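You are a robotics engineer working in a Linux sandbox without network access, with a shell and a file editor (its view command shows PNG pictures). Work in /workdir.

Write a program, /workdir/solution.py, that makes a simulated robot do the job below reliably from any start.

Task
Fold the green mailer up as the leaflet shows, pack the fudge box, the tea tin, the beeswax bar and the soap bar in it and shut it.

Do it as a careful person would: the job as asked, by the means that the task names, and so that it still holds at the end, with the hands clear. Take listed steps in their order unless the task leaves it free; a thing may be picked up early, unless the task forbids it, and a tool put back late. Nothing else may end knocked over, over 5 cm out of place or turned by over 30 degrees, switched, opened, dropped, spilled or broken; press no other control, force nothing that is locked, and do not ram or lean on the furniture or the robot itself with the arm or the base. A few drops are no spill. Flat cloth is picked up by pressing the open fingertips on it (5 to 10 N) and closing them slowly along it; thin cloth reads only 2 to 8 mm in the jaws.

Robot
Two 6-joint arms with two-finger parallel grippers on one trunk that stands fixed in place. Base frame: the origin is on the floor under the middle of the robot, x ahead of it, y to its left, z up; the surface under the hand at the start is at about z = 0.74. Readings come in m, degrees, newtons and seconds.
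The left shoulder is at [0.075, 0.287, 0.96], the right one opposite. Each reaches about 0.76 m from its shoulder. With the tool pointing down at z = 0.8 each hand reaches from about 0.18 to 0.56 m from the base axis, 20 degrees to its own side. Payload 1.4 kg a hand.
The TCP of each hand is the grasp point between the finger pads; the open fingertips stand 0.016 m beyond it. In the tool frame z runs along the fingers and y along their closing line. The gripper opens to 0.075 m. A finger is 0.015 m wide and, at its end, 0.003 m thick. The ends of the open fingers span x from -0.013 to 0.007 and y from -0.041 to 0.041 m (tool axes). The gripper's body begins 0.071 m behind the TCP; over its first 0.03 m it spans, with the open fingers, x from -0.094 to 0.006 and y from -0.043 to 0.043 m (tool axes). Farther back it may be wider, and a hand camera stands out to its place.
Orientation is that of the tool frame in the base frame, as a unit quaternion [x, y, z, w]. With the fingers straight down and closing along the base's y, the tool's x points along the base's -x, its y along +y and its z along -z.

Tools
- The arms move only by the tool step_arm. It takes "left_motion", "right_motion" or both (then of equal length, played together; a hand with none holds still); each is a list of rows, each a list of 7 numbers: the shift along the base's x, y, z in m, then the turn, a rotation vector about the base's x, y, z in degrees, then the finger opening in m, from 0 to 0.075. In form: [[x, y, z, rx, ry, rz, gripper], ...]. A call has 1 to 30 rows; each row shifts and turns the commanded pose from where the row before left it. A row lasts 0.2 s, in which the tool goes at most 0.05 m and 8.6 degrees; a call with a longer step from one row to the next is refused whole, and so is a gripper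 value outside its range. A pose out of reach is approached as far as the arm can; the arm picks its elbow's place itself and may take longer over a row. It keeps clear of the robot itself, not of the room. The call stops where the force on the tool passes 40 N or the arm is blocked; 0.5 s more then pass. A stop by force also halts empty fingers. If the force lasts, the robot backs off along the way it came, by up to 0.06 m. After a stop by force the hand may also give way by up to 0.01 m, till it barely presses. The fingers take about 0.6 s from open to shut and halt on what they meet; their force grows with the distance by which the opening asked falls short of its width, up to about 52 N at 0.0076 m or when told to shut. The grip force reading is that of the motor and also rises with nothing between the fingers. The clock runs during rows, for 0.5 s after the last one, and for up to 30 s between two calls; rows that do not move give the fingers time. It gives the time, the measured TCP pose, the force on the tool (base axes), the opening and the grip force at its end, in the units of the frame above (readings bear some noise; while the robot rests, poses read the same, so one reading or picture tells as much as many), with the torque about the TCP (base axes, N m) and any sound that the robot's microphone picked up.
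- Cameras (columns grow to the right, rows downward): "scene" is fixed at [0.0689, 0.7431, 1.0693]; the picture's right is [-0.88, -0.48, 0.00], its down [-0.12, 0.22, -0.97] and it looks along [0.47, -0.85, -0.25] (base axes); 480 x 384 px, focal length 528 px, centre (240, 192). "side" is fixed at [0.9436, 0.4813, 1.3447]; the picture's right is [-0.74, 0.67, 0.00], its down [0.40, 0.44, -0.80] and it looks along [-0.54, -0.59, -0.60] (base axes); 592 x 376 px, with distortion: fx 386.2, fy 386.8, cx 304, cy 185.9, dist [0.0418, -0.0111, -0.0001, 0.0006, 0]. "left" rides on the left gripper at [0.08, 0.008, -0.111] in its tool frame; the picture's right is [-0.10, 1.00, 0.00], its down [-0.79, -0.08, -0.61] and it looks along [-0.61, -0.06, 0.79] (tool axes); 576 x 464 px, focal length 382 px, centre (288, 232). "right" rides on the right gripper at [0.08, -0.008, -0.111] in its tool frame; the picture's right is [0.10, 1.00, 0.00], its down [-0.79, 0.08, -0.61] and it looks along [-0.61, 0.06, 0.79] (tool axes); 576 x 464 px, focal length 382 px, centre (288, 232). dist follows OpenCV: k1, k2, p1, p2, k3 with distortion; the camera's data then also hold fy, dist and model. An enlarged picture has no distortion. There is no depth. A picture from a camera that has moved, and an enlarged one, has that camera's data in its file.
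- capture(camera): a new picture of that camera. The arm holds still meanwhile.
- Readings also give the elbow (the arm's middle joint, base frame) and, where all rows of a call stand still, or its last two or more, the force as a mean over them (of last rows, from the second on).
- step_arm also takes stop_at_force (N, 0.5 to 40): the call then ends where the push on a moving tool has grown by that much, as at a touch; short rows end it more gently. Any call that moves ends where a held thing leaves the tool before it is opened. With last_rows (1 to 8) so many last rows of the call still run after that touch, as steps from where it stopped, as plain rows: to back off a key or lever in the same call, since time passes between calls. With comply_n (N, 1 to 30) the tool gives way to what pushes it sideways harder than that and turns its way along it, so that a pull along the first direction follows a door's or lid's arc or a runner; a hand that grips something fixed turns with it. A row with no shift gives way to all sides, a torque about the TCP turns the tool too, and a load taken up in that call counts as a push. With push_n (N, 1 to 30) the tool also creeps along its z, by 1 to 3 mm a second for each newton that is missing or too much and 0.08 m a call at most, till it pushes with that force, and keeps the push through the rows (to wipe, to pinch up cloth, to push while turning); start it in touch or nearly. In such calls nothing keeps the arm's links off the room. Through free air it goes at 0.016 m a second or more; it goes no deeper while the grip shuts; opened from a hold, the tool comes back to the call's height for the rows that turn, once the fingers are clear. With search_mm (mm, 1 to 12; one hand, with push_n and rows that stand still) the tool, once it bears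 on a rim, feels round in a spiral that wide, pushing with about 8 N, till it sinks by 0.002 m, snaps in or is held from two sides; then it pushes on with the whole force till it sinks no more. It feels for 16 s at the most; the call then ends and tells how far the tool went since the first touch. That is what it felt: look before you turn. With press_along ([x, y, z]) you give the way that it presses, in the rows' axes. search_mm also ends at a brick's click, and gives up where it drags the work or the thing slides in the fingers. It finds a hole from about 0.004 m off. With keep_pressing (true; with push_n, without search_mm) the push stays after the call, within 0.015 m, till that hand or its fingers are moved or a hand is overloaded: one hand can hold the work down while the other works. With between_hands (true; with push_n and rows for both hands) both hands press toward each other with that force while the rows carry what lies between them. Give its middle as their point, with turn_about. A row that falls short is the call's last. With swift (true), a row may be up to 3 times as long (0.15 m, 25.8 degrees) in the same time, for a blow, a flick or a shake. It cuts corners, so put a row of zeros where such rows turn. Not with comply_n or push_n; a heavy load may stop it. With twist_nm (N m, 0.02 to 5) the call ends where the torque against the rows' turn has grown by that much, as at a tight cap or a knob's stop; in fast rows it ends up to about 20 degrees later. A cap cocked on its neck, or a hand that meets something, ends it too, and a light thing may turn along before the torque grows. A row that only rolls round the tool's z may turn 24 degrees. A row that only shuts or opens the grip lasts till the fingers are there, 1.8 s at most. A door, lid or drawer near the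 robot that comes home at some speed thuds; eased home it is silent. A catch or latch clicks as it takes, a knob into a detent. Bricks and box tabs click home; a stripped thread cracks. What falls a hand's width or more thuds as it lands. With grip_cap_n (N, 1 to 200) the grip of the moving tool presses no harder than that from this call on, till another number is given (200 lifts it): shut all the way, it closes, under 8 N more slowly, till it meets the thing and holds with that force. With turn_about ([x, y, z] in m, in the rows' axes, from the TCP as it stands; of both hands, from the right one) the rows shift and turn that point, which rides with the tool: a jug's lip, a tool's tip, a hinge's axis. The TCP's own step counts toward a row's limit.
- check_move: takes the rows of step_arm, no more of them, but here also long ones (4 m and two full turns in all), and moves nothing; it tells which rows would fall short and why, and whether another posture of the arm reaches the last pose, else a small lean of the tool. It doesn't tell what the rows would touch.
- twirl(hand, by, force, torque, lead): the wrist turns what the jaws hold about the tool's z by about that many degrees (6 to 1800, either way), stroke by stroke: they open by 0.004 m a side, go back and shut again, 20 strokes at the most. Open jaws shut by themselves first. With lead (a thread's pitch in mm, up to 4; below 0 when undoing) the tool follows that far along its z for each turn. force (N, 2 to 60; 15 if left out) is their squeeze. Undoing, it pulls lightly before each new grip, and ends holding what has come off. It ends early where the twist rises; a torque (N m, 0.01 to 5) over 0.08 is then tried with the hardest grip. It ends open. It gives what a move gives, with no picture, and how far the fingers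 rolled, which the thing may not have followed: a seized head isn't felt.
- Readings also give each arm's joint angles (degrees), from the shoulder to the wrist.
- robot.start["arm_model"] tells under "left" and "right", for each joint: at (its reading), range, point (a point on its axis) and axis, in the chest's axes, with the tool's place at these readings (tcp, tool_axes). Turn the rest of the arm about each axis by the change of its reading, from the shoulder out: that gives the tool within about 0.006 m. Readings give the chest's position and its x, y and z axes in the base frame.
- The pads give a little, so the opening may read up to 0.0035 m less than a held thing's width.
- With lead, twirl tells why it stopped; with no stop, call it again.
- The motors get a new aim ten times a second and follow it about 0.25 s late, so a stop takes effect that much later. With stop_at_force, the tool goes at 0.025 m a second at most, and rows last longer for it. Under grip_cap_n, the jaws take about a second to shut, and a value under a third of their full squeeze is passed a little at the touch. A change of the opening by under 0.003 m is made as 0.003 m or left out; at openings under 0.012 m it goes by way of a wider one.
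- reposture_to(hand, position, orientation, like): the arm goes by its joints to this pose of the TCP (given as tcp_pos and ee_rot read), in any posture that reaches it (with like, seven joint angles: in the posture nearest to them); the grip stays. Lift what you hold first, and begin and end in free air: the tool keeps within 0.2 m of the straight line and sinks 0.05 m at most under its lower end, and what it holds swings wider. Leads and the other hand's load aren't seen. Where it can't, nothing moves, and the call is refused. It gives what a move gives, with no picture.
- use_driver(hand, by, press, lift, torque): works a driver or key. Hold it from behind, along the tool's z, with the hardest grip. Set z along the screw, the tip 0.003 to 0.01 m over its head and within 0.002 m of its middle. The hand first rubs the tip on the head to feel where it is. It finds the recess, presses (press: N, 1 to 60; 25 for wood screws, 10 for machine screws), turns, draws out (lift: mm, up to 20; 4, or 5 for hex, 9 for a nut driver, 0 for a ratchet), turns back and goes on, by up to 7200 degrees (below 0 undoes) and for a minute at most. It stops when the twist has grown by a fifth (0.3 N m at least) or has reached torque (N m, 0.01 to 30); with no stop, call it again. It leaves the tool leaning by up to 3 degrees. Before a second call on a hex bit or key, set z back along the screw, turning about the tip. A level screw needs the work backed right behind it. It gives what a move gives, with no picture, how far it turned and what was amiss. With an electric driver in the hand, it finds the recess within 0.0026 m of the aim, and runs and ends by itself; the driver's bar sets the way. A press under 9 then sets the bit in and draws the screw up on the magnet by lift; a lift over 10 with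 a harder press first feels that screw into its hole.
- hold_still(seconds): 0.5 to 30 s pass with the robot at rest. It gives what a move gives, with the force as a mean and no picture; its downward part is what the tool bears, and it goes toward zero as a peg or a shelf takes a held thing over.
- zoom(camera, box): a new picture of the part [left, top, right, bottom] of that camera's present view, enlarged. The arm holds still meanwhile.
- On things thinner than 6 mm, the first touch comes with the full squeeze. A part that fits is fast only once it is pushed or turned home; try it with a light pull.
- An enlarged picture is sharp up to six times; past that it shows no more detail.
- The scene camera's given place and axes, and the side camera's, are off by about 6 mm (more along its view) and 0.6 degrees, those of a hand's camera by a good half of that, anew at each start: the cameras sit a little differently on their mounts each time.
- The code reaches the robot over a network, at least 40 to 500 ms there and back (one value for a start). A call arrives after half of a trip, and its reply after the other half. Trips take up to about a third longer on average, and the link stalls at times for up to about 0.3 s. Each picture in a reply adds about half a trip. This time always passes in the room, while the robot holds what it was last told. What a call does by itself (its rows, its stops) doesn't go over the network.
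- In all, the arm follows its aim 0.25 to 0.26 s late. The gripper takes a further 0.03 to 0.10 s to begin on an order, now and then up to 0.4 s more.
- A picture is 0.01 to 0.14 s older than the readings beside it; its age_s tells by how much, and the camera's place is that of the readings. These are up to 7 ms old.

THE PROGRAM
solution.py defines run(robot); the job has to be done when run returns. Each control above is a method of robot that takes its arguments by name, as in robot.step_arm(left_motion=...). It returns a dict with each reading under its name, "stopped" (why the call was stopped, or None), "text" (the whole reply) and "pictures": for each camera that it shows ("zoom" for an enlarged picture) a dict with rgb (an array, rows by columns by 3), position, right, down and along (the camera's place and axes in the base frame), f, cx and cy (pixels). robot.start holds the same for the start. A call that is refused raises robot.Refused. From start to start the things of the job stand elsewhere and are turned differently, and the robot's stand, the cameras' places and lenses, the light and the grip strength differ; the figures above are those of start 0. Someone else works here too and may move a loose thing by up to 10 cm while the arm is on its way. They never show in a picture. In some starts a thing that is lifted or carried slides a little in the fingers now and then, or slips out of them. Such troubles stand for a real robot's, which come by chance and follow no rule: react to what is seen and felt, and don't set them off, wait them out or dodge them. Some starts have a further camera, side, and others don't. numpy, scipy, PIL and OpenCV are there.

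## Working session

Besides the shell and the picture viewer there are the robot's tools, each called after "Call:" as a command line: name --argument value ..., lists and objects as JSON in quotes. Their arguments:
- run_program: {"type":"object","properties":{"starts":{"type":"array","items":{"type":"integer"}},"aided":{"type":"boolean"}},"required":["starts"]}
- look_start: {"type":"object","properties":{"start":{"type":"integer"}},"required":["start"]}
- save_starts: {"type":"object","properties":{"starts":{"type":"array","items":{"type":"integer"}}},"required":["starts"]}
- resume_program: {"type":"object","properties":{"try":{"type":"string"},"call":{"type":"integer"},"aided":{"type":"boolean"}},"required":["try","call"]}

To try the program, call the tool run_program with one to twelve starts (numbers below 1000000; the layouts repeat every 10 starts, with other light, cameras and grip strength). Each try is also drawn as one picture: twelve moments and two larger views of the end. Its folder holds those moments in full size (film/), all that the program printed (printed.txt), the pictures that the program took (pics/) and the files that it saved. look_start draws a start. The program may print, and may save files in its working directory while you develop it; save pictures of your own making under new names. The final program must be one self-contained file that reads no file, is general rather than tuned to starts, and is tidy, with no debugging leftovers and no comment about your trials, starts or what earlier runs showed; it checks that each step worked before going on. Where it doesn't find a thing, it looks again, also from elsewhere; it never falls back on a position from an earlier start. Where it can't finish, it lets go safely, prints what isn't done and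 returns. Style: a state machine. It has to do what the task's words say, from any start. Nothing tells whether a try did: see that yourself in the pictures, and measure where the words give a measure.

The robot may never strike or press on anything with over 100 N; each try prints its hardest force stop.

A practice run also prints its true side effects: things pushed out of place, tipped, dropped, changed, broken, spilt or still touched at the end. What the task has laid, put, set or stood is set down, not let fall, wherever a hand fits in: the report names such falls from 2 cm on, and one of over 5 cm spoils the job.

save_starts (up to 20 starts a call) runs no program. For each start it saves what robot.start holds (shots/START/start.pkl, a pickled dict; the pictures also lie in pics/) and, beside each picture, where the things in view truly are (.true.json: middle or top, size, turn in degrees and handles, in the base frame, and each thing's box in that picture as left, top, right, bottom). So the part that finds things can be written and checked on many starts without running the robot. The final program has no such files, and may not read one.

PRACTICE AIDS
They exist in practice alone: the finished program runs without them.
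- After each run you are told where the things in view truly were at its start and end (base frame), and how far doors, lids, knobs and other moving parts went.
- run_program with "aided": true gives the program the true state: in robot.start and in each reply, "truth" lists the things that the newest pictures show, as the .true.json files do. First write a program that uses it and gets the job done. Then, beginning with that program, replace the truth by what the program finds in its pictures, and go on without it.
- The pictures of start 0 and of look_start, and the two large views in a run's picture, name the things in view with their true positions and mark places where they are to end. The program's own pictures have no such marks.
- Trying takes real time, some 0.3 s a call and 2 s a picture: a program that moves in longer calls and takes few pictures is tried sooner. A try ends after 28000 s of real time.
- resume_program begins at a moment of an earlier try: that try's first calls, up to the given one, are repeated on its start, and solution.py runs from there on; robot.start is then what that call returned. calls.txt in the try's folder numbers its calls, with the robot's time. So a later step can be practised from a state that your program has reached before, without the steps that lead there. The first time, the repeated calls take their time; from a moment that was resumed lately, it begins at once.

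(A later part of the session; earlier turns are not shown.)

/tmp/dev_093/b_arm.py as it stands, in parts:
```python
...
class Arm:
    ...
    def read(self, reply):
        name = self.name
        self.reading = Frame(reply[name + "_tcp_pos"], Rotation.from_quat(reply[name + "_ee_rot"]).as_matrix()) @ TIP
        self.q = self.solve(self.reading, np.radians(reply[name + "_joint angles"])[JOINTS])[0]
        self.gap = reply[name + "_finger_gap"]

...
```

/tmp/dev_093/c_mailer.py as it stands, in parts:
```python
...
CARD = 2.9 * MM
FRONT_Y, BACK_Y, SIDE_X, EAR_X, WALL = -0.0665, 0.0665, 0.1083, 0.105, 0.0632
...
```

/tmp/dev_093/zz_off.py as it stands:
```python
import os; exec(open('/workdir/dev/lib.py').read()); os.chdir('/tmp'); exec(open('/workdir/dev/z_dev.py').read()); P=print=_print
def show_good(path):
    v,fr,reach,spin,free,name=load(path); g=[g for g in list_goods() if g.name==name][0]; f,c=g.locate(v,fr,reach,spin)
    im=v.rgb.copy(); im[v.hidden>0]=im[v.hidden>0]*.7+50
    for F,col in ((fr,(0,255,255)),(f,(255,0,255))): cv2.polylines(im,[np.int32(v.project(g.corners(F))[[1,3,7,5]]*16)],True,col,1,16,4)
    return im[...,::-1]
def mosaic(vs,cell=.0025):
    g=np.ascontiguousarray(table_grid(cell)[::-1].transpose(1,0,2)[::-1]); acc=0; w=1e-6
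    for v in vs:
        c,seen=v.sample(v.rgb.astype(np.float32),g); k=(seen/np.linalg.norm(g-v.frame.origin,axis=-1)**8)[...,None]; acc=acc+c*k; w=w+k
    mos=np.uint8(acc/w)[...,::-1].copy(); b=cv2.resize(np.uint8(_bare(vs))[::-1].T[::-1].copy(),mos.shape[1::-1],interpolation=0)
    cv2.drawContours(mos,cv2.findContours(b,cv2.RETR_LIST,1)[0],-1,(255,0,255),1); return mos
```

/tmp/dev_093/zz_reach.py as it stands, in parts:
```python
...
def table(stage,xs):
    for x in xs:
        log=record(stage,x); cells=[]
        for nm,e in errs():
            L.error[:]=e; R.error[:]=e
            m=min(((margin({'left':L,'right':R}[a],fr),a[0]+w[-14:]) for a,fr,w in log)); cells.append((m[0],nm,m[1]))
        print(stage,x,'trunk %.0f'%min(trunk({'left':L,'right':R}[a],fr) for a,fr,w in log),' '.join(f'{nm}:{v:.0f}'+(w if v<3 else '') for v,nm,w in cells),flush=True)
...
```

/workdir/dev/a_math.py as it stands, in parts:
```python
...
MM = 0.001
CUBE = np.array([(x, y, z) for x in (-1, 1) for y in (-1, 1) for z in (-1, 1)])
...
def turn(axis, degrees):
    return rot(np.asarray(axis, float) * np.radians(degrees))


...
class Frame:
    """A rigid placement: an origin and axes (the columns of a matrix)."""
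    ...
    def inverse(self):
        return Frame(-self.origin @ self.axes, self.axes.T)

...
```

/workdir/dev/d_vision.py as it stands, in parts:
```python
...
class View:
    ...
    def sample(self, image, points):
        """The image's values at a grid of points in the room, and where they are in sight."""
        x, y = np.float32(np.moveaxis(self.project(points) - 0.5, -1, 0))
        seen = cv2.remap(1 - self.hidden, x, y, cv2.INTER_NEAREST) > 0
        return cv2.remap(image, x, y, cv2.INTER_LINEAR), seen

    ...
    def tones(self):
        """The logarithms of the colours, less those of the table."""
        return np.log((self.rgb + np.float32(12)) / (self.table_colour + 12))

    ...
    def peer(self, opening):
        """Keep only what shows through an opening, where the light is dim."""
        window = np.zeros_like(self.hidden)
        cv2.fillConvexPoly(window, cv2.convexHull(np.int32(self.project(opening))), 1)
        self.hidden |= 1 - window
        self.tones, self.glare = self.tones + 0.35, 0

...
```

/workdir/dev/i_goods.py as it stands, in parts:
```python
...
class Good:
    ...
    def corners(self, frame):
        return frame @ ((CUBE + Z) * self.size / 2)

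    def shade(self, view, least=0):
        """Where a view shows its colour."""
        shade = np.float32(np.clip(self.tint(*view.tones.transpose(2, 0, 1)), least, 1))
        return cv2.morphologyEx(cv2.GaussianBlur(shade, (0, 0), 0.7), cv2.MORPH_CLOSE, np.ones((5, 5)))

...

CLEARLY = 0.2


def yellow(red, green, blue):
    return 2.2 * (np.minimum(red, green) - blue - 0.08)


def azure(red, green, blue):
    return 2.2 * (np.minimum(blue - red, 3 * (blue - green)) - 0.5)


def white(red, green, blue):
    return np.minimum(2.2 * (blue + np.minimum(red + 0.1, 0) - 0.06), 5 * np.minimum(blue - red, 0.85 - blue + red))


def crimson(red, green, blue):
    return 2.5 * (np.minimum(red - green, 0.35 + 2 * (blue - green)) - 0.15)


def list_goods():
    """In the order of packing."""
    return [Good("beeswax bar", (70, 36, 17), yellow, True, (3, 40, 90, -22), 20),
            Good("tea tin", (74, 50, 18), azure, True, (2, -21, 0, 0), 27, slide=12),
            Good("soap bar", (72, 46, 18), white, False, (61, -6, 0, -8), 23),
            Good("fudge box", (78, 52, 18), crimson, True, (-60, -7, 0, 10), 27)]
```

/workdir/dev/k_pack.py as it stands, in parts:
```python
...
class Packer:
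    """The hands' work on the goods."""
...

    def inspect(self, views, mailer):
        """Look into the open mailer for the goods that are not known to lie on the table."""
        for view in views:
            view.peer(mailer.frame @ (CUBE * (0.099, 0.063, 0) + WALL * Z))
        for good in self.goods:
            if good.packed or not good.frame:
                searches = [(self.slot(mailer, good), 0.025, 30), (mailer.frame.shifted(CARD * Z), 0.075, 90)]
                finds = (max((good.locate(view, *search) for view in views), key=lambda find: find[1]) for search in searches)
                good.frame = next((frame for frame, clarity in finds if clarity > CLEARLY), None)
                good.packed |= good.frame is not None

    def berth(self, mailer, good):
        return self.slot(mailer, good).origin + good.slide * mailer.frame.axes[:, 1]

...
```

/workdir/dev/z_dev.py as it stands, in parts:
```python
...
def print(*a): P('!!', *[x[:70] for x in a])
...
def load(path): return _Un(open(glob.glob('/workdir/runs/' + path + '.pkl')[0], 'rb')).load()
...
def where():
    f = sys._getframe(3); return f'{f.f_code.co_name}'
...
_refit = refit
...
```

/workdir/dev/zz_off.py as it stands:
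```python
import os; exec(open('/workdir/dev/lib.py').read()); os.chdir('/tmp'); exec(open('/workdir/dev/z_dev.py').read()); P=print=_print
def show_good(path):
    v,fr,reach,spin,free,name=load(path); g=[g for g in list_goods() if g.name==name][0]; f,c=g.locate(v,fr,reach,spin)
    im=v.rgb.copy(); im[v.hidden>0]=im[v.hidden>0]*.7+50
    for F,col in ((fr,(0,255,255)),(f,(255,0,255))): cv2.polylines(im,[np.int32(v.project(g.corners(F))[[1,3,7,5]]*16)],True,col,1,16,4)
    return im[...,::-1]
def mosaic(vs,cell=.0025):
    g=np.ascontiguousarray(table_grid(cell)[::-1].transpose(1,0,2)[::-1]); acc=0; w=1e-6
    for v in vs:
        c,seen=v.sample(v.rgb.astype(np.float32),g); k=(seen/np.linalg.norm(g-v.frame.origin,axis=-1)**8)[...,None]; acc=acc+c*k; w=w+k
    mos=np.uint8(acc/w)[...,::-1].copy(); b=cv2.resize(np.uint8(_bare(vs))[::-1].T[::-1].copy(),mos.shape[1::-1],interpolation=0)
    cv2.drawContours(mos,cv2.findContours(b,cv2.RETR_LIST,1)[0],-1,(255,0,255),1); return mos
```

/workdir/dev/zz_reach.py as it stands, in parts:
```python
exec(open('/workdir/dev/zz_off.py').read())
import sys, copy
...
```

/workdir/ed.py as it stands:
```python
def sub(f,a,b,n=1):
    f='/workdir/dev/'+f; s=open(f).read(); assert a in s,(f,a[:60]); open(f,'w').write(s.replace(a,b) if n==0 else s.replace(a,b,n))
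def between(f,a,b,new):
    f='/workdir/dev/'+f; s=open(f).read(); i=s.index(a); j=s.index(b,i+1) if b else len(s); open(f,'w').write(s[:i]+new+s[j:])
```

```bash
cd /workdir; cat dev/c_mailer.py dev/d_vision.py; cat dev/z_dev.py
```

```text
# ---------------------------------------------------------------- the mailer
# Its frame: the origin under the middle of the floor, x to its right side, y toward the lid.

TABLE = 0.74
CARD = 2.9 * MM
FRONT_Y, BACK_Y, SIDE_X, EAR_X, WALL = -0.0665, 0.0665, 0.1083, 0.105, 0.0632
LID_Y, TUCK_Y, WING_X, INNER = 0.1297, 0.259, 0.0972, 0.0607
CREASE_STIFFNESS = {"front": 1.0, "back": 1.0, "lid": 0.6, "tuck": 0.65, "ear": 0.27, "side": 0.65, "wing": 0.25}


def springback(angle):
    """Where a crease comes to rest after it was bent to `angle`."""
    return max(0.565 * (angle - 8), 0)


def resistance(kind, angle, most=0):
    """The moment that holds a crease at `angle` when it has been bent to `most` before."""
    return CREASE_STIFFNESS[kind] * np.radians(max(angle - springback(max(angle, most)), 0))


def mirrored(half):
    return half + [(-x, y) for x, y in half[::-1] if x]


def panel_table():
    """Each panel's name, parent, a point of its crease, the way it extends, and its outline (mm)."""
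    panels = [
        ("floor", None, (0, 0), (0, 1), mirrored([(108.3, -66.5), (108.3, 66.5)])),
        ("front", "floor", (0, -66.5), (0, -1), mirrored(
            [(0, -118.5), (4, -119.3), (7.8, -121.7), (10.2, -125.3), (11, -129.5), (105.3, -129.5), (105.3, -66.5)])),
        ("back", "floor", (0, 66.5), (0, 1), mirrored([(105.3, 66.5), (105.3, 129.7)])),
        ("lid", "back", (0, 129.7), (0, 1), mirrored([(97.2, 129.7), (97.2, 259.3)])),
        ("tuck", "lid", (0, 259.3), (0, 1), mirrored(
            [(92, 259.3), (92, 296), (90.5, 303.5), (86, 310), (79.5, 314.3), (72, 315.8)]))]
    ear = [(105.3, 69.5), (163.5, 69.5), (166.5, 72.5), (166.5, 112), (143, 124.5), (105.3, 126.8)]
    wing = [(97.2, 131.4), (104, 132.5), (112, 136.5), (120, 142.3), (128, 150.5), (135, 159.5),
            (150.3, 187), (150.3, 234), (97.2, 252.8)]
    for hand, s in SIDE.items():
        for name, parent, crease, outline in (
                ("front ear", "front", (105.3, -66.5), [(x, -y) for x, y in ear]),
                ("back ear", "back", (105.3, 66.5), ear),
                ("outer", "floor", (108.3, 0), [(108.3, -68), (171.4, -68), (171.4, 68), (108.3, 68)]),
                ("top", hand + " outer", (171.4, 0), [(171.4, -64.5), (177.8, -64.2), (177.8, 64.2), (171.4, 64.5)]),
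                ("inner", hand + " top", (177.8, 0), [(177.8, -64.2), (238.5, -61), (238.5, 61), (177.8, 64.2)]),
                ("wing", "lid", (97.2, 129.7), wing)):
            panels.append((f"{hand} {name}", parent, (-s * crease[0], crease[1]), (-s, 0), [(-s * x, y) for x, y in outline]))
    return panels


class Pattern:
    """The die-cut shape: which panel lies where, and points along all edges."""
    CELL, CORNER, SPACING = 0.25 * MM, vec(-0.26, -0.15), 2 * MM

    def __init__(self):
        table = panel_table()
        self.names = [row[0] for row in table]
        self.parent = [self.names.index(row[1]) if row[1] else -1 for row in table]
        self.crease = np.array([(x * MM, y * MM, CARD / 2) for _, _, (x, y), _, _ in table])
        self.axis = np.array([np.cross(vec(*row[3], 0), Z) for row in table])
        self.outlines = [np.array(row[4]) * MM for row in table]
        self.moves_with = np.eye(len(table), dtype=bool)
        for k, parent in enumerate(self.parent[1:], 1):
            self.moves_with[k] |= self.moves_with[parent]
        slots = [np.array([(99.3, 20.8), (104, 20.8), (104, 48.3), (99.3, 48.3)]) * [a * MM, b * MM]
                 for a in (1, -1) for b in (1, -1)]
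        loops = [(k, loop, k) for k, loop in enumerate(self.outlines)] + [(0, loop, -1) for loop in slots]
        self.map = np.zeros((1920, 2080), np.uint8)
        for _, loop, fill in loops:
            corners = np.int32(np.round(((loop - self.CORNER) / self.CELL - 0.5) * 16))
            cv2.fillPoly(self.map, [corners], fill + 1, shift=4)
        rows = []
        for k, loop, fill in loops:
            following = np.roll(loop, -1, 0)
            winding = np.sign(np.sum(loop[:, 0] * following[:, 1] - loop[:, 1] * following[:, 0]))
            for a, b in zip(loop, following):
                count = int(np.ceil(np.linalg.norm(b - a) / self.SPACING))
                out = unit(vec(b[1] - a[1], a[0] - b[0])) * (winding if fill >= 0 else -winding)
                rows += [(*(a + (b - a) * (i + 0.5) / count), *out, k) for i in range(count)]
        rows = np.array(rows)
        self.edge, self.outward, self.owner = rows[:, :2], rows[:, 2:4], rows[:, 4].astype(int)
        self.neighbour = self.panel_at(self.edge + 0.6 * MM * self.outward)
        self.tree = cKDTree(self.edge[::4])

    def distance(self, xy):
        """How far points lie beside the flat blank."""
        return np.where(self.panel_at(xy) < 0, self.tree.query(xy, distance_upper_bound=0.2)[0], 0)

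    def panel_at(self, xy):
        """The panel's index at points of the flat blank, -1 beside it."""
        cell = np.clip((xy - self.CORNER) / self.CELL, 0, vec(2079, 1919)).astype(int)
        return self.map[cell[..., 1], cell[..., 0]].astype(int) - 1


PATTERN = Pattern()


class Mailer:
    """The mailer's place and the angles of its creases (degrees; 90 is folded)."""

    def __init__(self, frame, angles=None):
        self.frame = frame
        self.angles = dict.fromkeys(PATTERN.names, 0.0) | (angles or {})

    def bent(self, angles):
        return Mailer(self.frame, self.angles | angles)

    def rocked(self, degrees):
        """With the floor tilted up about the back crease by that much."""
        hinge, axes = self.frame @ vec(0, BACK_Y, 0), turn(Z, self.frame.yaw)
        level = Frame(vec(*hinge[:2], TABLE) - axes @ vec(0, BACK_Y, 0), axes)
        return Mailer(level @ swing(vec(0, BACK_Y, CARD / 2), X, -degrees), self.angles)

    @property
    def tilt(self):
        return np.degrees(np.arcsin(self.frame.axes[2, 1]))

    def panels(self):
        """For each panel, the motion that takes its flat place to its place in the room."""
        frames = [self.frame]
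        for k, name in enumerate(PATTERN.names[1:], 1):
            frames.append(frames[PATTERN.parent[k]] @ swing(PATTERN.crease[k], PATTERN.axis[k], self.angles[name]))
        return frames

    def panel(self, name):
        return self.panels()[PATTERN.names.index(name)]

    def flap(self, name, angle=None):
        """A flap's frame, at its own angle or another: x along its crease, y out across it, z off its inner face.

        Flaps that mirror each other get frames that do, so some of these are left-handed.
        """
        k = PATTERN.names.index(name)
        out = np.cross(Z, PATTERN.axis[k])
        along = X if out[1] else -Y if "front" in name else Y
        lying = Frame(PATTERN.crease[k], np.c_[along, out, Z])
        return self.bent({} if angle is None else {name: angle}).panel(name) @ lying

    def corners(self):
        return np.concatenate([frame @ np.c_[outline, np.zeros(len(outline))]
                               for frame, outline in zip(self.panels(), PATTERN.outlines)])

    def visible_edges(self, eye):
        """Edge points of the faces seen from `eye`: places, outward directions, tangents and panels."""
        frames = self.panels()
        origins, axes = np.array([f.origin for f in frames]), np.array([f.axes for f in frames])
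        eyes = np.einsum("kji,kj->ki", axes, eye - origins)
        facing = eyes[:, 2] > CARD / 2
        keep = (PATTERN.neighbour < 0) | (facing[PATTERN.neighbour] != facing[PATTERN.owner])
        owner, outward = PATTERN.owner[keep], PATTERN.outward[keep]
        local = np.c_[PATTERN.edge[keep], CARD * facing[owner]]
        points = np.einsum("nij,nj->ni", axes[owner], local) + origins[owner]
        sight = points - eye
        seen = np.abs((sight * axes[owner, :, 2]).sum(1)) > 0.1 * np.linalg.norm(sight, axis=1)
        for k in range(len(frames)):
            rays = sight @ axes[k]
            share = (CARD / 2 - eyes[k, 2]) / np.where(np.abs(rays[:, 2]) < 1e-9, 1e-9, rays[:, 2])
            hit = PATTERN.panel_at(eyes[k, :2] + share[:, None] * rays[:, :2]) == k
            seen &= ~(hit & (share > 0) & (share < 0.998) & (owner != k))
        plane = axes[owner[seen], :, :2]
        return (points[seen], np.einsum("nij,nj->ni", plane, outward[seen]),
                np.einsum("nij,nj->ni", plane, outward[seen][:, ::-1] * [-1, 1]), owner[seen])


# ---------------------------------------------------------------- seeing

def camera_frame(picture):
    return Frame(picture["position"], orthonormal(np.c_[picture["right"], picture["down"], picture["along"]]))


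class View:
    """A picture, the camera's place, and how well that place is known (m, radians)."""

    def __init__(self, picture, frame, spread):
        self.rgb, self.f, self.centre = picture["rgb"], picture["f"], vec(picture["cx"], picture["cy"])
        self.frame, self.spread = frame, np.repeat(spread, 3)
        self.hidden = np.zeros(self.rgb.shape[:2], np.uint8)
        colours = self.rgb.astype(np.float32)
        self.green = cv2.GaussianBlur(colours[..., 1] - np.maximum(colours[..., 0], colours[..., 2]), (0, 0), 0.7)

    def project(self, points):
        local = self.frame.inverse() @ points
        return local[..., :2] / np.maximum(local[..., 2:], 0.005) * self.f + self.centre

    def on_plane(self, pixels, height):
        rays = np.c_[(np.atleast_2d(pixels) - self.centre) / self.f, np.ones(len(np.atleast_2d(pixels)))] @ self.frame.axes.T
        return self.frame.origin + rays * (height - self.frame.origin[2]) / np.minimum(rays[:, 2:], -1e-3)

    def sample(self, image, points):
        """The image's values at a grid of points in the room, and where they are in sight."""
        x, y = np.float32(np.moveaxis(self.project(points) - 0.5, -1, 0))
        seen = cv2.remap(1 - self.hidden, x, y, cv2.INTER_NEAREST) > 0
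        return cv2.remap(image, x, y, cv2.INTER_LINEAR), seen

    def hide(self, hulls, margin):
        mask = np.zeros_like(self.hidden)
        for hull in hulls:
            if ((self.frame.inverse() @ hull)[:, 2] > 0.005).any():
                cv2.fillConvexPoly(mask, cv2.convexHull(np.int32(np.clip(self.project(hull), -9999, 9999))), 1)
        self.hidden |= cv2.dilate(mask, cv2.getStructuringElement(cv2.MORPH_ELLIPSE, (2 * margin + 1,) * 2))

    @cached_property
    def wood(self):
        red, _, blue = self.rgb.transpose(2, 0, 1).astype(np.float32)
        return (red - blue > 0.15 * red + 8) & (self.hidden == 0)

    def lightest_wood(self):
        colours = self.rgb[self.wood | ~self.wood.any()]
        return np.median(colours[colours[:, 1] >= np.percentile(colours[:, 1], 30)], 0).astype(np.float32)

    @cached_property
    def tones(self):
        """The logarithms of the colours, less those of the table."""
        return np.log((self.rgb + np.float32(12)) / (self.table_colour + 12))

    @cached_property
    def glare(self):
        """Whatever is bluer or pinker than wood, as a coloured thing is where it shines."""
        red, green, blue = self.tones.transpose(2, 0, 1)
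        return np.clip(3 * np.maximum(blue - red - 0.17, red + blue - 2 * green - 0.12), 0, 0.7) * (self.green < 8)

    def peer(self, opening):
        """Keep only what shows through an opening, where the light is dim."""
        window = np.zeros_like(self.hidden)
        cv2.fillConvexPoly(window, cv2.convexHull(np.int32(self.project(opening))), 1)
        self.hidden |= 1 - window
        self.tones, self.glare = self.tones + 0.35, 0

    @cached_property
    def green_edges(self):
        """Points where green ends, with the directions that lead out of it."""
        box = np.ones((7, 7), np.uint8)
        high, low = cv2.dilate(self.green, box), cv2.erode(self.green, box)
        excess = self.green - (high + np.minimum(low, 0)) / 2
        inside = np.uint8((excess > 0) & (high > 12) & (self.green > 3))
        rim = inside > cv2.erode(inside, cv2.getStructuringElement(cv2.MORPH_CROSS, (3, 3)))
        rim &= (low < 0.3 * high) & (self.hidden == 0)
        y, x = np.nonzero(rim[3:-3, 3:-3])
        y, x = y + 3, x + 3
        slope = np.c_[cv2.Sobel(self.green, cv2.CV_32F, 1, 0)[y, x], cv2.Sobel(self.green, cv2.CV_32F, 0, 1)[y, x]] / 8
        steep = np.linalg.norm(slope, axis=1) + 1e-6
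        out = -slope / steep[:, None]
        return np.c_[x, y] + 0.5 + out * np.clip(excess[y, x] / steep, -1, 1.2)[:, None], out


COARSE = (30, 20, 12, 8, 5, 3, 2, 1.5, 1, 1, 1)
FINE = COARSE[3:]


def edge_terms(view, mailer, scale):
    """Match a view's green edges with the mailer's: weights, misses and their slopes by each unknown."""
    pixels, normals = view.green_edges
    points, outward, tangent, owner = mailer.visible_edges(view.frame.origin)
    spots = view.project(points)
    along = view.project(points + 1e-4 * tangent) - spots
    length = np.linalg.norm(along, axis=1, keepdims=True) + 1e-12
    across = along[:, ::-1] * [-1, 1] / length
    across *= np.sign(((view.project(points + 1e-4 * outward) - spots) * across).sum(1))[:, None]
    stress = 2 * max(scale, 5)
    k = cKDTree(np.c_[spots, across * stress]).query(np.c_[pixels, normals * stress])[1]
    points, across, offset = points[k], across[k], pixels - spots[k]
    miss = (offset * across).sum(1)
    aside = np.maximum(np.abs((offset * along[k] / length[k]).sum(1)) - length[k, 0] * PATTERN.SPACING / 2e-4, 0)
    weight = ((normals * across).sum(1) > 0.7) / (1 + (miss ** 2 + aside ** 2) / (1.5 * scale) ** 2) ** 2
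    local = view.frame.inverse() @ points
    depth = np.maximum(local[:, 2:], 0.005)
    slope = np.c_[across / depth, -(across * local[:, :2]).sum(1, keepdims=True) / depth ** 2] @ view.frame.axes.T * view.f
    creases = [np.cross(f.axes @ axis, points - f @ crease)
               for f, axis, crease in zip(mailer.panels(), PATTERN.axis, PATTERN.crease)]
    by_angles = np.einsum("kni,ni->nk", np.array(creases), slope) * PATTERN.moves_with[owner[k]]
    by_mailer = np.c_[slope, np.cross(points - mailer.frame.origin, slope), by_angles]
    return weight, miss, by_mailer, -np.c_[slope, np.cross(points - view.frame.origin, slope)]


def fit(views, mailer, place=(1e-6,) * 6, creases=None, scales=FINE):
    """Adjust the mailer and the views' cameras, each within its spread, till the edges agree.

    Returns the mailer, the share of edges explained in each view, and the information matrix.
    """
    first, frames, names = mailer, [v.frame for v in views], PATTERN.names
    own = 6 + len(names)
    spread = np.r_[place, np.radians([(creases or {}).get(n, 1e-4) for n in names]), *[v.spread for v in views]]
    for scale in scales:
        information, shares = np.zeros((len(spread),) * 2), []
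        pull = -np.r_[mailer.frame.minus(first.frame), np.radians([mailer.angles[n] - first.angles[n] for n in names]),
                      *[v.frame.minus(f) for v, f in zip(views, frames)]] / spread ** 2
        for i, view in enumerate(views):
            weight, miss, by_mailer, by_camera = edge_terms(view, mailer, scale)
< truncated lines 290-296 >
...spread)
        mailer = Mailer(mailer.frame.nudged(step[:6]),
                        {n: mailer.angles[n] + d for n, d in zip(names, np.degrees(step[6:own]))})
        for view, nudge in zip(views, step[own:].reshape(-1, 6)):
            view.frame = view.frame.nudged(nudge)
    return mailer, shares, information


def refit(views, mailer, doubts=(), rocking=False):
    """Fit the mailer anew, trying several angles for the creases in doubt; also the share of edges explained."""
    frames = [view.frame for view in views]
    place = (0.015, 0.015, 0.01, 0.1, 0.02, 0.1) if rocking else (0.015, 0.015, 0.0005, 0.003, 0.003, 0.1)
    creases = {name: 15 if name in doubts else 4 for name in PATTERN.names[1:]}

    def attempt(guess):
        for view, frame in zip(views, frames):
            view.frame = frame
        found, shares, _ = fit(views, guess, place, creases, COARSE)
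        return found, np.mean(shares)

    guesses = [mailer.rocked(0), mailer.rocked(mailer.angles["back"])] if rocking else [mailer]
    best = max(map(attempt, guesses), key=lambda result: result[1])
    for name in doubts:
        others = [attempt(best[0].bent({name: mailer.angles[name] + step})) for step in (-50, -25, 25)]
        best = max(best, *others, key=lambda result: result[1])
    return attempt(best[0])


CELL = 0.005


def table_grid(cell):
    """Points of the table's plane in front of the robot; rows run along y."""
    x, y = np.meshgrid(np.arange(-0.1, 1.0, cell), np.arange(-0.75, 0.75, cell))
    return np.stack([x, y, np.full_like(x, TABLE + CARD)], -1)


def search_blank(views):
    """The flat blank's rough place, and the share of it that the views bear out."""
    cell = 0.005
    grid = table_grid(cell)
    votes, counts = np.zeros(grid.shape[:2], np.float32), 1e-6
    for view in views:
        vote, seen = view.sample(np.float32(np.where(view.green > 10, 1, -1 * view.wood)), grid)
        votes, counts = votes + vote * seen, counts + np.abs(vote) * seen
    votes = np.float32(votes / np.maximum(counts, 1))
    offsets = np.stack(np.meshgrid(*[np.arange(-70, 71) * cell] * 2), -1)
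    best = (-np.inf, None)
    for yaw in range(-180, 180, 3):
        shape = np.float32(PATTERN.panel_at(offsets @ turn(Z, yaw)[:2, :2]) >= 0)
        _, score, _, (column, row) = cv2.minMaxLoc(cv2.filter2D(votes, -1, shape / shape.sum(), borderType=cv2.BORDER_CONSTANT))
        if score > best[0]:
            best = (score, Frame((*grid[row, column, :2], TABLE), turn(Z, yaw)))
    return Mailer(best[1]), best[0]


def search_mailer(views, mailer):
    """The mailer, folded as it is, at the nearby place where the views show green rather than wood within its outline."""
    inner = np.c_[PATTERN.edge - 0.004 * PATTERN.outward, np.zeros(len(PATTERN.edge))]
    points = np.concatenate([frame @ inner[PATTERN.owner == k][::8] for k, frame in enumerate(mailer.panels())]) - mailer.frame.origin
    shifts = np.stack(np.meshgrid(*[np.linspace(-0.13, 0.13, 27)] * 2, 0), -1).reshape(-1, 3)
    votes = [np.float32(np.where(view.green > 8, 0.3, -1.0 * view.wood)) for view in views]
    best = (-np.inf, None)
    for yaw in range(-48, 49, 6):
        places = (mailer.frame.origin + shifts)[:, None] + points @ turn(Z, yaw).T
        scores = sum(np.prod(view.sample(vote, places), axis=0).sum(1) for view, vote in zip(views, votes))
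        if scores.max() > best[0]:
            best = (scores.max(), mailer.frame.nudged(np.r_[shifts[scores.argmax()], 0, 0, np.radians(yaw)]))
    return Mailer(best[1], mailer.angles)


def bare_table(views):
    """Which cells of the table's grid show nothing but the table."""
    grid, votes = table_grid(CELL), 0
    for view in views:
        tones, seen = view.sample(cv2.GaussianBlur(view.tones, (0, 0), 2), grid)
        plain = (np.abs(tones[..., 1] + 0.05) < 0.3) & (np.ptp(tones, axis=-1) < 0.22)
        votes = votes + np.where(plain, 1, -1) * seen / np.linalg.norm(grid - view.frame.origin, axis=-1) ** 4
    return cv2.medianBlur(np.uint8(votes > 0), 3) > 0


def fingertip_marks(gap):
    return np.array([(0.0055, side * (gap / 2 + 0.0012), 0) for side in (1, -1)])


def find_fingertips(view, expected):
    """The pixels of the two fingertips' ends, or None where they do not stand out."""
    light, found = view.rgb.max(2).astype(np.float32), []
    for x, y in np.int32(expected):
        patch = cv2.resize(light[y - 32:y + 40, x - 32:x + 32], None, fx=4, fy=4, interpolation=cv2.INTER_LINEAR)
        dark, bright = np.percentile(patch, 4), np.percentile(patch, 55)
        solid = cv2.morphologyEx(np.uint8(patch < (dark + bright) / 2), cv2.MORPH_OPEN, np.ones((9, 9), np.uint8))
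        _, labels, stats, _ = cv2.connectedComponentsWithStats(solid)
        if bright < dark + 50 or len(stats) < 2:
            return None
        rows, columns = np.nonzero(labels == 1 + np.argmax(stats[1:, cv2.CC_STAT_AREA]))
        end = columns[rows < rows.min() + 12]
        if rows.min() < 4 or np.ptp(end) > 56:
            return None
        found.append((x - 32 + (end.mean() + 0.5) / 4, y - 32 + rows.min() / 4))
    return np.array(found)


# ---------------------------------------------------------------- development aids
import pickle, os, time, traceback, io, glob
np.set_printoptions(precision=1, suppress=True, linewidth=200)
LOG = open('log.txt', 'w')
def P(*a): _print(*[np.round(x, 2) if isinstance(x, float) else x for x in a], file=LOG, flush=True)
import builtins; _print = builtins.print
def print(*a): P('!!', *[x[:70] for x in a])
SPY=[None]
class Spy:
    job = None
    def __init__(s, robot, n=0): s.robot, s.n, s.start, s.Refused, s.last, s.T = robot, n, robot.start, robot.Refused, robot.start, {}; s.note(robot.start); SPY[0]=s
    def note(s, r):
        for t in r.get('truth') or ():
            o = s.T.get(t['name']); s.T[t['name']] = t
            if o and s.job and 'now' not in t and 'centre' in t and 'inside' not in t['name']:
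                d = np.linalg.norm(vec(*t['centre']) - o['centre']); h = s.job.packer.holding
                f = sys._getframe(); names = set()
                while f: names.add(f.f_code.co_name); f = f.f_back
                own = names & ({'shove', 'lift_front', 'fold_front', 'overfold', 'raise_side', 'square_up'} if 'mailer' in t['name'] else {'draw_in', 'put', 'square_up', 'nudge'})
                if d > 0.018 and not own and not (h and h[0].name == t['name']) and not any(g.packed and g.name == t['name'] for g in s.job.packer.goods): P(f"   [{s.n}] JUMP {t['name']} {d*1000:.0f} {t['yaw']-o['yaw']:.0f}", *(names & {'travel','hover','pinch','hold','tour','scan','release'}))
    def __getattr__(s, name):
        def call(**k):
            s.n += 1; r = getattr(s.robot, name)(**k); s.last = r; s.note(r)
            extra = [l for l in r['text'].split('\n') if not l.startswith(('left_', 'right_', 'time_s', 'chest', 'truth', 'stops so far')) and 'joints allow' not in l]
            if extra and name not in ('zoom', 'capture') and extra!=['stopped: None']: P('   [%d]' % s.n, ' | '.join(extra)[:300].replace('; the commanded pose is now the measured one',' (reset)').replace(' (the readings are from after the stop)',''), *([r.get('left_ft_force'), r.get('right_ft_force')] if r.get('stopped') else []))
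            return r
        return call
def short(k): return k.replace('right ','R').replace('left ','L').replace('front ear','fE').replace('back ear','bE')
def true_mailer(spy):
    return spy.T['green mailer'], {n[13:].replace('lid wing', 'wing').replace('wall top', 'top').replace(' wall', '').replace(' flap', ''): t['now'] for n, t in spy.T.items() if 'now' in t}
def now_angles(spy): return {n[13:].replace('lid wing', 'wing').replace('wall top', 'top').replace(' wall', '').replace(' flap', ''): t['now'] for t in spy.last.get('truth') or () for n in [t['name']] if 'now' in t}
def T(spy, tag=''):
    if 'green mailer' in spy.T:
        m = spy.T['green mailer']; P('  [%d]' % spy.n, tag, '|', *[round(c*1000) for c in m['centre']], m['yaw'], f"t{m['tilt']}" if m['tilt'] else '', ' '.join(f"{short(k)}={v:.0f}" for k, v in now_angles(spy).items() if abs(v) > 1.5))
    else: P('  [%d]' % spy.n, tag)
def overlay(view, mailer, name):
    im = view.rgb.copy(); im[view.hidden > 0] = im[view.hidden > 0] * 0.8 + 30
    for x, y in view.project(mailer.visible_edges(view.frame.origin)[0]):
        if abs(x) < 2000 and abs(y) < 2000: cv2.circle(im, (int(x), int(y)), 0, (255, 0, 255), -1)
    cv2.imwrite(name + '.png', im[..., ::-1])
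class _Pk(pickle.Pickler):
    def persistent_id(s, o):
        if isinstance(o, type) and globals().get(o.__name__) is o and o.__module__ == Frame.__module__: return o.__name__
        if isinstance(o, Spy) or type(o).__name__ == 'function' and o.__name__ in ('<lambda>', 'yellow', 'azure', 'white', 'crimson'): return 'SPY'
    def reducer_override(s, o):
        if type(o).__module__ == Frame.__module__ and globals().get(type(o).__name__) is type(o): return object.__new__, (type(o),), {k:v for k,v in o.__dict__.items() if k not in ('tones','wood','green_edges','glare')}
        return NotImplemented
class _Un(pickle.Unpickler):
    def persistent_load(s, n): return globals()[n]
def dump(o, name): _Pk(open(name + '.pkl', 'wb')).dump(o)
def load(path): return _Un(open(glob.glob('/workdir/runs/' + path + '.pkl')[0], 'rb')).load()
def state(arm, M=None):
    t, g = arm.tip, arm.goal
    if M is not None: t, g = M.inverse() @ t, M.inverse() @ g
    return f'{arm.name[0]} {t.origin * 1000} m{np.round(t.minus(g)[:3] * 1000).astype(int)} r{np.degrees(np.linalg.norm(t.minus(g)[3:])):.0f} g{arm.gap * 1000:.1f}'
def wrapped(cls, name):
    def deco(f):
        old = getattr(cls, name); setattr(cls, name, lambda *a, **k: f(old, *a, **k))
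    return deco
import sys
def where():
    f = sys._getframe(3); return f'{f.f_code.co_name}'
@wrapped(Rig, 'move')
def _(old, rig, ways, *a, **k):
    old(rig, ways, *a, **k); spy = rig.robot; m = spy.job.folder.mailer
    if m: M = m.rocked(0).frame; T(spy, '.' + where() + ' ' + ' ; '.join(state(a, M) + (f" P{np.round(M.axes.T@a.push).astype(int)}" if a.load.any() else '') + f" F{np.linalg.norm(spy.last[a.name+'_ft_force']):.0f}" for a in ways))
@wrapped(Rig, 'travel')
def _(old, rig, ways, *a, **k):
    old(rig, ways, *a, **k); T(rig.robot, '.' + where() + ' travel ' + ''.join(a.name[0] for a in ways))
_refit = refit
def refit(views, mailer, *a, **k):
    t0 = time.process_time(); m, sh = _refit(views, mailer, *a, **k); spy = SPY[0]; A = now_angles(spy)
    tm = spy.T.get('green mailer'); err = '' if not tm else f"err {np.round(m.frame.origin[:2]*1000-vec(*tm['centre'][:2])*1000).astype(int)} {wrap(m.frame.yaw-tm['yaw']):.0f}"
    P(' see', *np.round(m.frame.origin[:2]*1000).astype(int), f'{m.frame.yaw:.0f} t{np.degrees(np.arccos(m.frame.axes[2,2])):.0f} {err} sh {sh:.2f}', ' '.join(f"{short(k)}={v:.0f}" + (f"({A[k]:.0f})" if k in A and abs(A[k]-v) > 3 else '') for k, v in m.angles.items() if abs(v) > 4 or abs(A.get(k, 0)) > 9))
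    dump((views, mailer, a, k, A), f'v_{spy.n}')
    for i, v in enumerate(views): overlay(v, m, f'o_{spy.n}_{i}')
    return m, sh
def good_err(g, f):
    t = SPY[0].T.get(g.name)
    if f is None: return f'{g.name[:4]} none'
    return f"{g.name[:4]} {np.round(f.origin[:2]*1000).astype(int)} {f.yaw:.0f}" + (f" e{np.round((f.origin[:2]-t['centre'][:2])*1000).astype(int)} {(f.yaw-t['yaw']+90)%180-90:.0f}" if t else '')
_bare = bare_table
def bare_table(views): dump((views, SPY[0].T), f'scan_{SPY[0].n}'); return _bare(views)
@wrapped(Packer, 'scan')
def _(old, p, goods): old(p, goods); P(' scan', *[good_err(g, g.frame) + ';' for g in goods])
@wrapped(Good, 'locate')
def _(old, g, view, frame, reach, spin):
    f, c = old(g, view, frame, reach, spin); free=0
    if spin < 90 and SPY[0] and reach < .021:
        d = (frame.inverse() @ f).minus(Frame()); P(' loc', good_err(g, f), f'c{c:.2f} d{np.round(d[:2]*1000).astype(int)}'); dump((view, frame, reach, spin, free, g.name), f'g_{SPY[0].n}')
    return f, c
@wrapped(Packer, 'put')
def _(old, p, frame, slide=0.):
    g = p.holding[0]; old(p, frame, slide); frame = frame.shifted(slide); t = SPY[0].T.get(g.name); P(' put', good_err(g, frame), t and f"t{t['tilt']}")
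@wrapped(Packer, 'inspect')
def _(old, p, views, m):
    old(p, views, m)
    if not SPY[0]: return
    T = SPY[0].T; tm = T.get('green mailer'); out = []
    for g in p.goods:
        if g.packed:
            t = T.get(g.name); tr = np.round(Frame(tm['centre'], turn(Z, tm['yaw'])).inverse() @ t['centre'] * 1000).astype(int) if t and tm else ''
            out.append(f"{g.name[:4]} " + (f"{np.round((m.frame.inverse() @ g.frame.origin)[:2] * 1000).astype(int)} {(g.frame.yaw - m.frame.yaw) % 180:.0f}" if g.frame else 'none') + f" ({tr});")
    if out: P(' put inside', *out)
@wrapped(Survey, 'add')
def _(old, s, name, view, *a):
    f0 = view.frame; ok = old(s, name, view, *a); s.__dict__.setdefault('note', []).append(name[0] + (f'{np.linalg.norm((view.frame@Frame((0,0,.2))).minus(f0@Frame((0,0,.2)))[:3])*1000:.0f}' if ok else '-')); return ok
@wrapped(Survey, 'tour')
def _(old, s, poses): old(s, poses); P(' tour', *s.note); s.note = []
@wrapped(Job, 'look_at_blank')
def _(old, j, *a):
    v = old(j, *a); f = j.folder.mailer.frame; T(SPY[0], f'blank {np.round(f.origin[:2]*1000).astype(int)} {f.yaw:.0f}'); return v
@wrapped(Job, 'step')
def _(old, j):
    spy = j.rig.robot
    if getattr(j, 'lastn', -1) != spy.n or True: dump((j, spy.T), f'c_{spy.n}')
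    if j.state in STOP or j.state in DOUBTS and j.visits[j.state] > (TRIES if j.state not in PATIENCE else PATIENCE[j.state] * 3 // 4): P("STOPPED at", j.state); j.state = "done"; return
    if getattr(j, 'lastn', -1) != spy.n: P(f"== {j.state} @{spy.n}")
    j.lastn = spy.n; st = j.state; old(j)
    if j.state != st: j.lastn = -1
    if j.state == 'done' and spy.T: 
        m = spy.T['green mailer']; M = Frame(m['centre'], turn(Z, m['yaw'])); P('END', *[f"{n[:4]} {np.round((M.inverse()@t['centre'])*1000).astype(int)} t{t['tilt']};" for n, t in spy.T.items() if 'mailer' not in n and 'centre' in t], {short(k): round(v) for k, v in true_mailer(spy)[1].items()})
STOP = (); RESUME = None; TRIES = 3
def run(robot):
    try:
        if RESUME:
            job, TT = load(RESUME[0] + '/c_%d' % RESUME[1]); spy = job.rig.robot = Spy(robot, RESUME[1]); spy.T = TT | spy.T
            for g, h in zip(job.packer.goods, list_goods()): g.tint, g.slot, g.lean, g.slide = h.tint, h.slot, h.lean, h.slide; g.__dict__.setdefault('nudges', 0)
            job.packer.__dict__.setdefault('hand', 1)
            job.visits[job.state] -= 1
            if 'patch' in globals(): patch(job)
        else: spy = Spy(robot); job = Job(spy)
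        spy.job = job; job.run()
    except Exception: P('CRASH', " < ".join(l.strip().split(', line ')[-1] for l in traceback.format_exc().split("\n") if l.strip().startswith("File"))[-300:]); P(traceback.format_exc().split("\n")[-2][:200])
```

```bash
cd /workdir; cat > /tmp/e.py <<'EOF'
from ed import *
between('k_pack.py', '    def inspect(self, views, mailer):', '    def berth(', '''    def inspect(self, views, mailer):
        """Look into the open mailer for the goods that are not known to lie on the table."""
        plan = FloorPlan(views, mailer.frame)
        goods = sorted((good for good in self.goods if good.packed or not good.frame), key=lambda good: not good.packed)
        guesses = {good: good.frame for good in goods}
        for good in goods * 3:
            good.frame = plan.find(good, guesses[good], [other for other in goods if other is not good and other.frame])
        for good in goods:
            good.packed = good.frame is not None

''')
sub('i_goods.py', '''CLEARLY = 0.2
''', '''CLEARLY = 0.2


class FloorPlan:
    """The inside of the open mailer from above, in cells of a millimetre: the goods' tops show light on its dark floor."""
    CELLS = np.stack(np.meshgrid(np.arange(-112, 113), np.arange(-77, 78), 21), -1)[:, :, 0] * MM

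    def __init__(self, views, frame):
        self.frame, self.views, self.points = frame, views, frame @ self.CELLS
        for view in views:
            view.peer(frame @ (CUBE * (0.099, 0.063, 0) + WALL * Z))
        light = np.fmin.reduce(self.flatten([np.clip(3.3 * view.tones[..., 0] + 2.5, -1, 1) for view in views]))
        within = (np.abs(self.CELLS[..., :2]) < (0.101, 0.066)).all(-1)
        self.filled = np.where(within, np.nan_to_num(light), -2)

    def flatten(self, images):
        """Each view's image on the plan, with NaN where that view does not see."""
        samples = [view.sample(image, self.points) for view, image in zip(self.views, images)]
        return [np.where(seen, values, np.nan) for values, seen in samples]

    def find(self, good, guess, others):
        """Where a good lies beside the others, if anywhere; of like places, the one nearest to a guess."""
        merit = self.filled + 0.5 * np.nan_to_num(np.fmax.reduce(self.flatten([good.shade(view) for view in self.views])))
        for other in others:
            covered = (np.abs(other.frame.inverse() @ self.points)[..., :2] < other.size[:2] / 2).all(-1)
            merit[covered] = np.minimum(merit[covered], 0.1)
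        offsets, best = np.stack(np.meshgrid(*[np.arange(-48, 49) * MM] * 2), -1), (0.45, None)
        stray = 0 if guess is None else 2 * np.linalg.norm((self.points - guess.origin)[..., :2], axis=-1)
        for heading in range(0, 180, 3):
            shape = np.float32((np.abs(offsets @ turn(Z, heading)[:2, :2]) < good.size[:2] / 2).all(-1))
            scores = cv2.filter2D(np.float32(merit), -1, shape / shape.sum(), borderType=cv2.BORDER_REPLICATE) - stray
            if scores.max() > best[0]:
                cell = self.CELLS.reshape(-1, 3)[scores.argmax()]
                best = scores.max(), self.frame @ Frame((*cell[:2], CARD), turn(Z, heading))
        return best[1]
''')
EOF
python3 /tmp/e.py; cat ed.py; cat dev/lib.py
cat > /tmp/a.py <<'EOF'
exec(open('/workdir/dev/zz_off.py').read())
rows=[]
for p,n in (('093_start31/v_448',0),('093_start31/v_477',1),('093_start31/v_498',2),('093_start31/v_519',3),('093_start31/v_540',4),('091_start4/v_483',0),('091_start4/v_505',0),('091_start4/v_526',0),('091_start4/v_542',0)):
    try: vs,m,a,k,A=load(p)
    except Exception as e: print(p,'missing'); continue
    vs=vs[:2]; m=_refit(vs,m)[0]
    pk=Packer(None)
    for g in pk.goods: g.frame=None
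    t0=time.time(); pk.inspect(vs,m); t=time.time()-t0
    pl=FloorPlan(load(p)[0][:2],m.frame)
    im=np.uint8(np.clip(pl.filled*100+128,0,255))[...,None].repeat(3,2)
    c=np.uint8(np.nan_to_num(np.nanmean([np.where(s[...,None],v,np.nan) for v,s in (view.sample(view.rgb,pl.points) for view in vs)],0)))
    for g,col in zip(pk.goods,((255,255,0),(0,128,255),(255,0,255),(255,0,0))):
        if g.frame:
            q=(m.frame.inverse()@g.corners(g.frame))[[1,3,7,5],:2]*1000+(112,77)
            for i in (im,c): cv2.polylines(i,[np.int32(q*16)],True,col,1,16,4)
    print(p,round(t,1),[(g.name[:4],np.round((m.frame.inverse()@g.frame.origin)[:2]*1000).astype(int).tolist()) for g in pk.goods if g.frame])
    rows.append(np.vstack([im[::-1],c[::-1]]))
while len(rows)%5: rows.append(rows[0]*0)
cv2.imwrite('/tmp/m.png',cv2.resize(np.vstack([np.hstack(rows[i:i+5]) for i in range(0,len(rows),5)])[...,::-1],None,fx=1.4,fy=1.4))
EOF
ls runs/093_start31/v_* runs/091_start4/v_*| tr '\n' ' '; python3 /tmp/a.py 2>&1 | grep -v Warn
```

```text
def sub(f,a,b,n=1):
    f='/workdir/dev/'+f; s=open(f).read(); assert a in s,(f,a[:60]); open(f,'w').write(s.replace(a,b) if n==0 else s.replace(a,b,n))
def between(f,a,b,new):
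    f='/workdir/dev/'+f; s=open(f).read(); i=s.index(a); j=s.index(b,i+1) if b else len(s); open(f,'w').write(s[:i]+new+s[j:])
import glob,pickle,json
for f in sorted(glob.glob('/workdir/dev/[a-w]_*.py')): exec(open(f).read())
np.set_printoptions(precision=1,suppress=True,linewidth=200)
runs/091_start4/v_459.pkl runs/091_start4/v_483.pkl runs/091_start4/v_505.pkl runs/091_start4/v_526.pkl runs/091_start4/v_542.pkl runs/091_start4/v_554.pkl runs/091_start4/v_570.pkl runs/091_start4/v_581.pkl runs/091_start4/v_596.pkl runs/093_start31/v_232.pkl runs/093_start31/v_240.pkl runs/093_start31/v_258.pkl runs/093_start31/v_274.pkl runs/093_start31/v_300.pkl runs/093_start31/v_326.pkl runs/093_start31/v_353.pkl runs/093_start31/v_372.pkl runs/093_start31/v_400.pkl runs/093_start31/v_422.pkl runs/093_start31/v_448.pkl runs/093_start31/v_459.pkl runs/093_start31/v_477.pkl runs/093_start31/v_498.pkl runs/093_start31/v_519.pkl runs/093_start31/v_540.pkl runs/093_start31/v_560.pkl runs/093_start31/v_583.pkl runs/093_start31/v_599.pkl runs/093_start31/v_614.pkl runs/093_start31/v_637.pkl runs/093_start31/v_639.pkl   c=np.uint8(np.nan_to_num(np.nanmean([np.where(s[...,None],v,np.nan) for v,s in (view.sample(view.rgb,pl.points) for view in vs)],0)))
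093_start31/v_448 1.4 []
093_start31/v_477 1.5 [('bees', [62, 36])]
093_start31/v_498 1.4 [('bees', [62, 34]), ('tea ', [1, -10])]
093_start31/v_519 1.5 [('bees', [61, 34]), ('tea ', [-1, -9]), ('soap', [55, -19])]
093_start31/v_540 1.5 [('bees', [61, 35]), ('tea ', [1, -8]), ('soap', [56, -18]), ('fudg', [-51, -4])]
091_start4/v_483 1.5 [('bees', [64, 32]), ('tea ', [-1, -19]), ('soap', [59, -25])]
091_start4/v_505 1.5 [('bees', [62, 32]), ('tea ', [4, -19]), ('soap', [58, -25]), ('fudg', [-58, -15])]
091_start4/v_526 1.4 [('bees', [63, 32]), ('tea ', [5, -19]), ('soap', [59, -25]), ('fudg', [-56, -16])]
091_start4/v_542 1.4 [('bees', [58, 16]), ('tea ', [7, -19]), ('soap', [-58, -14])]
```

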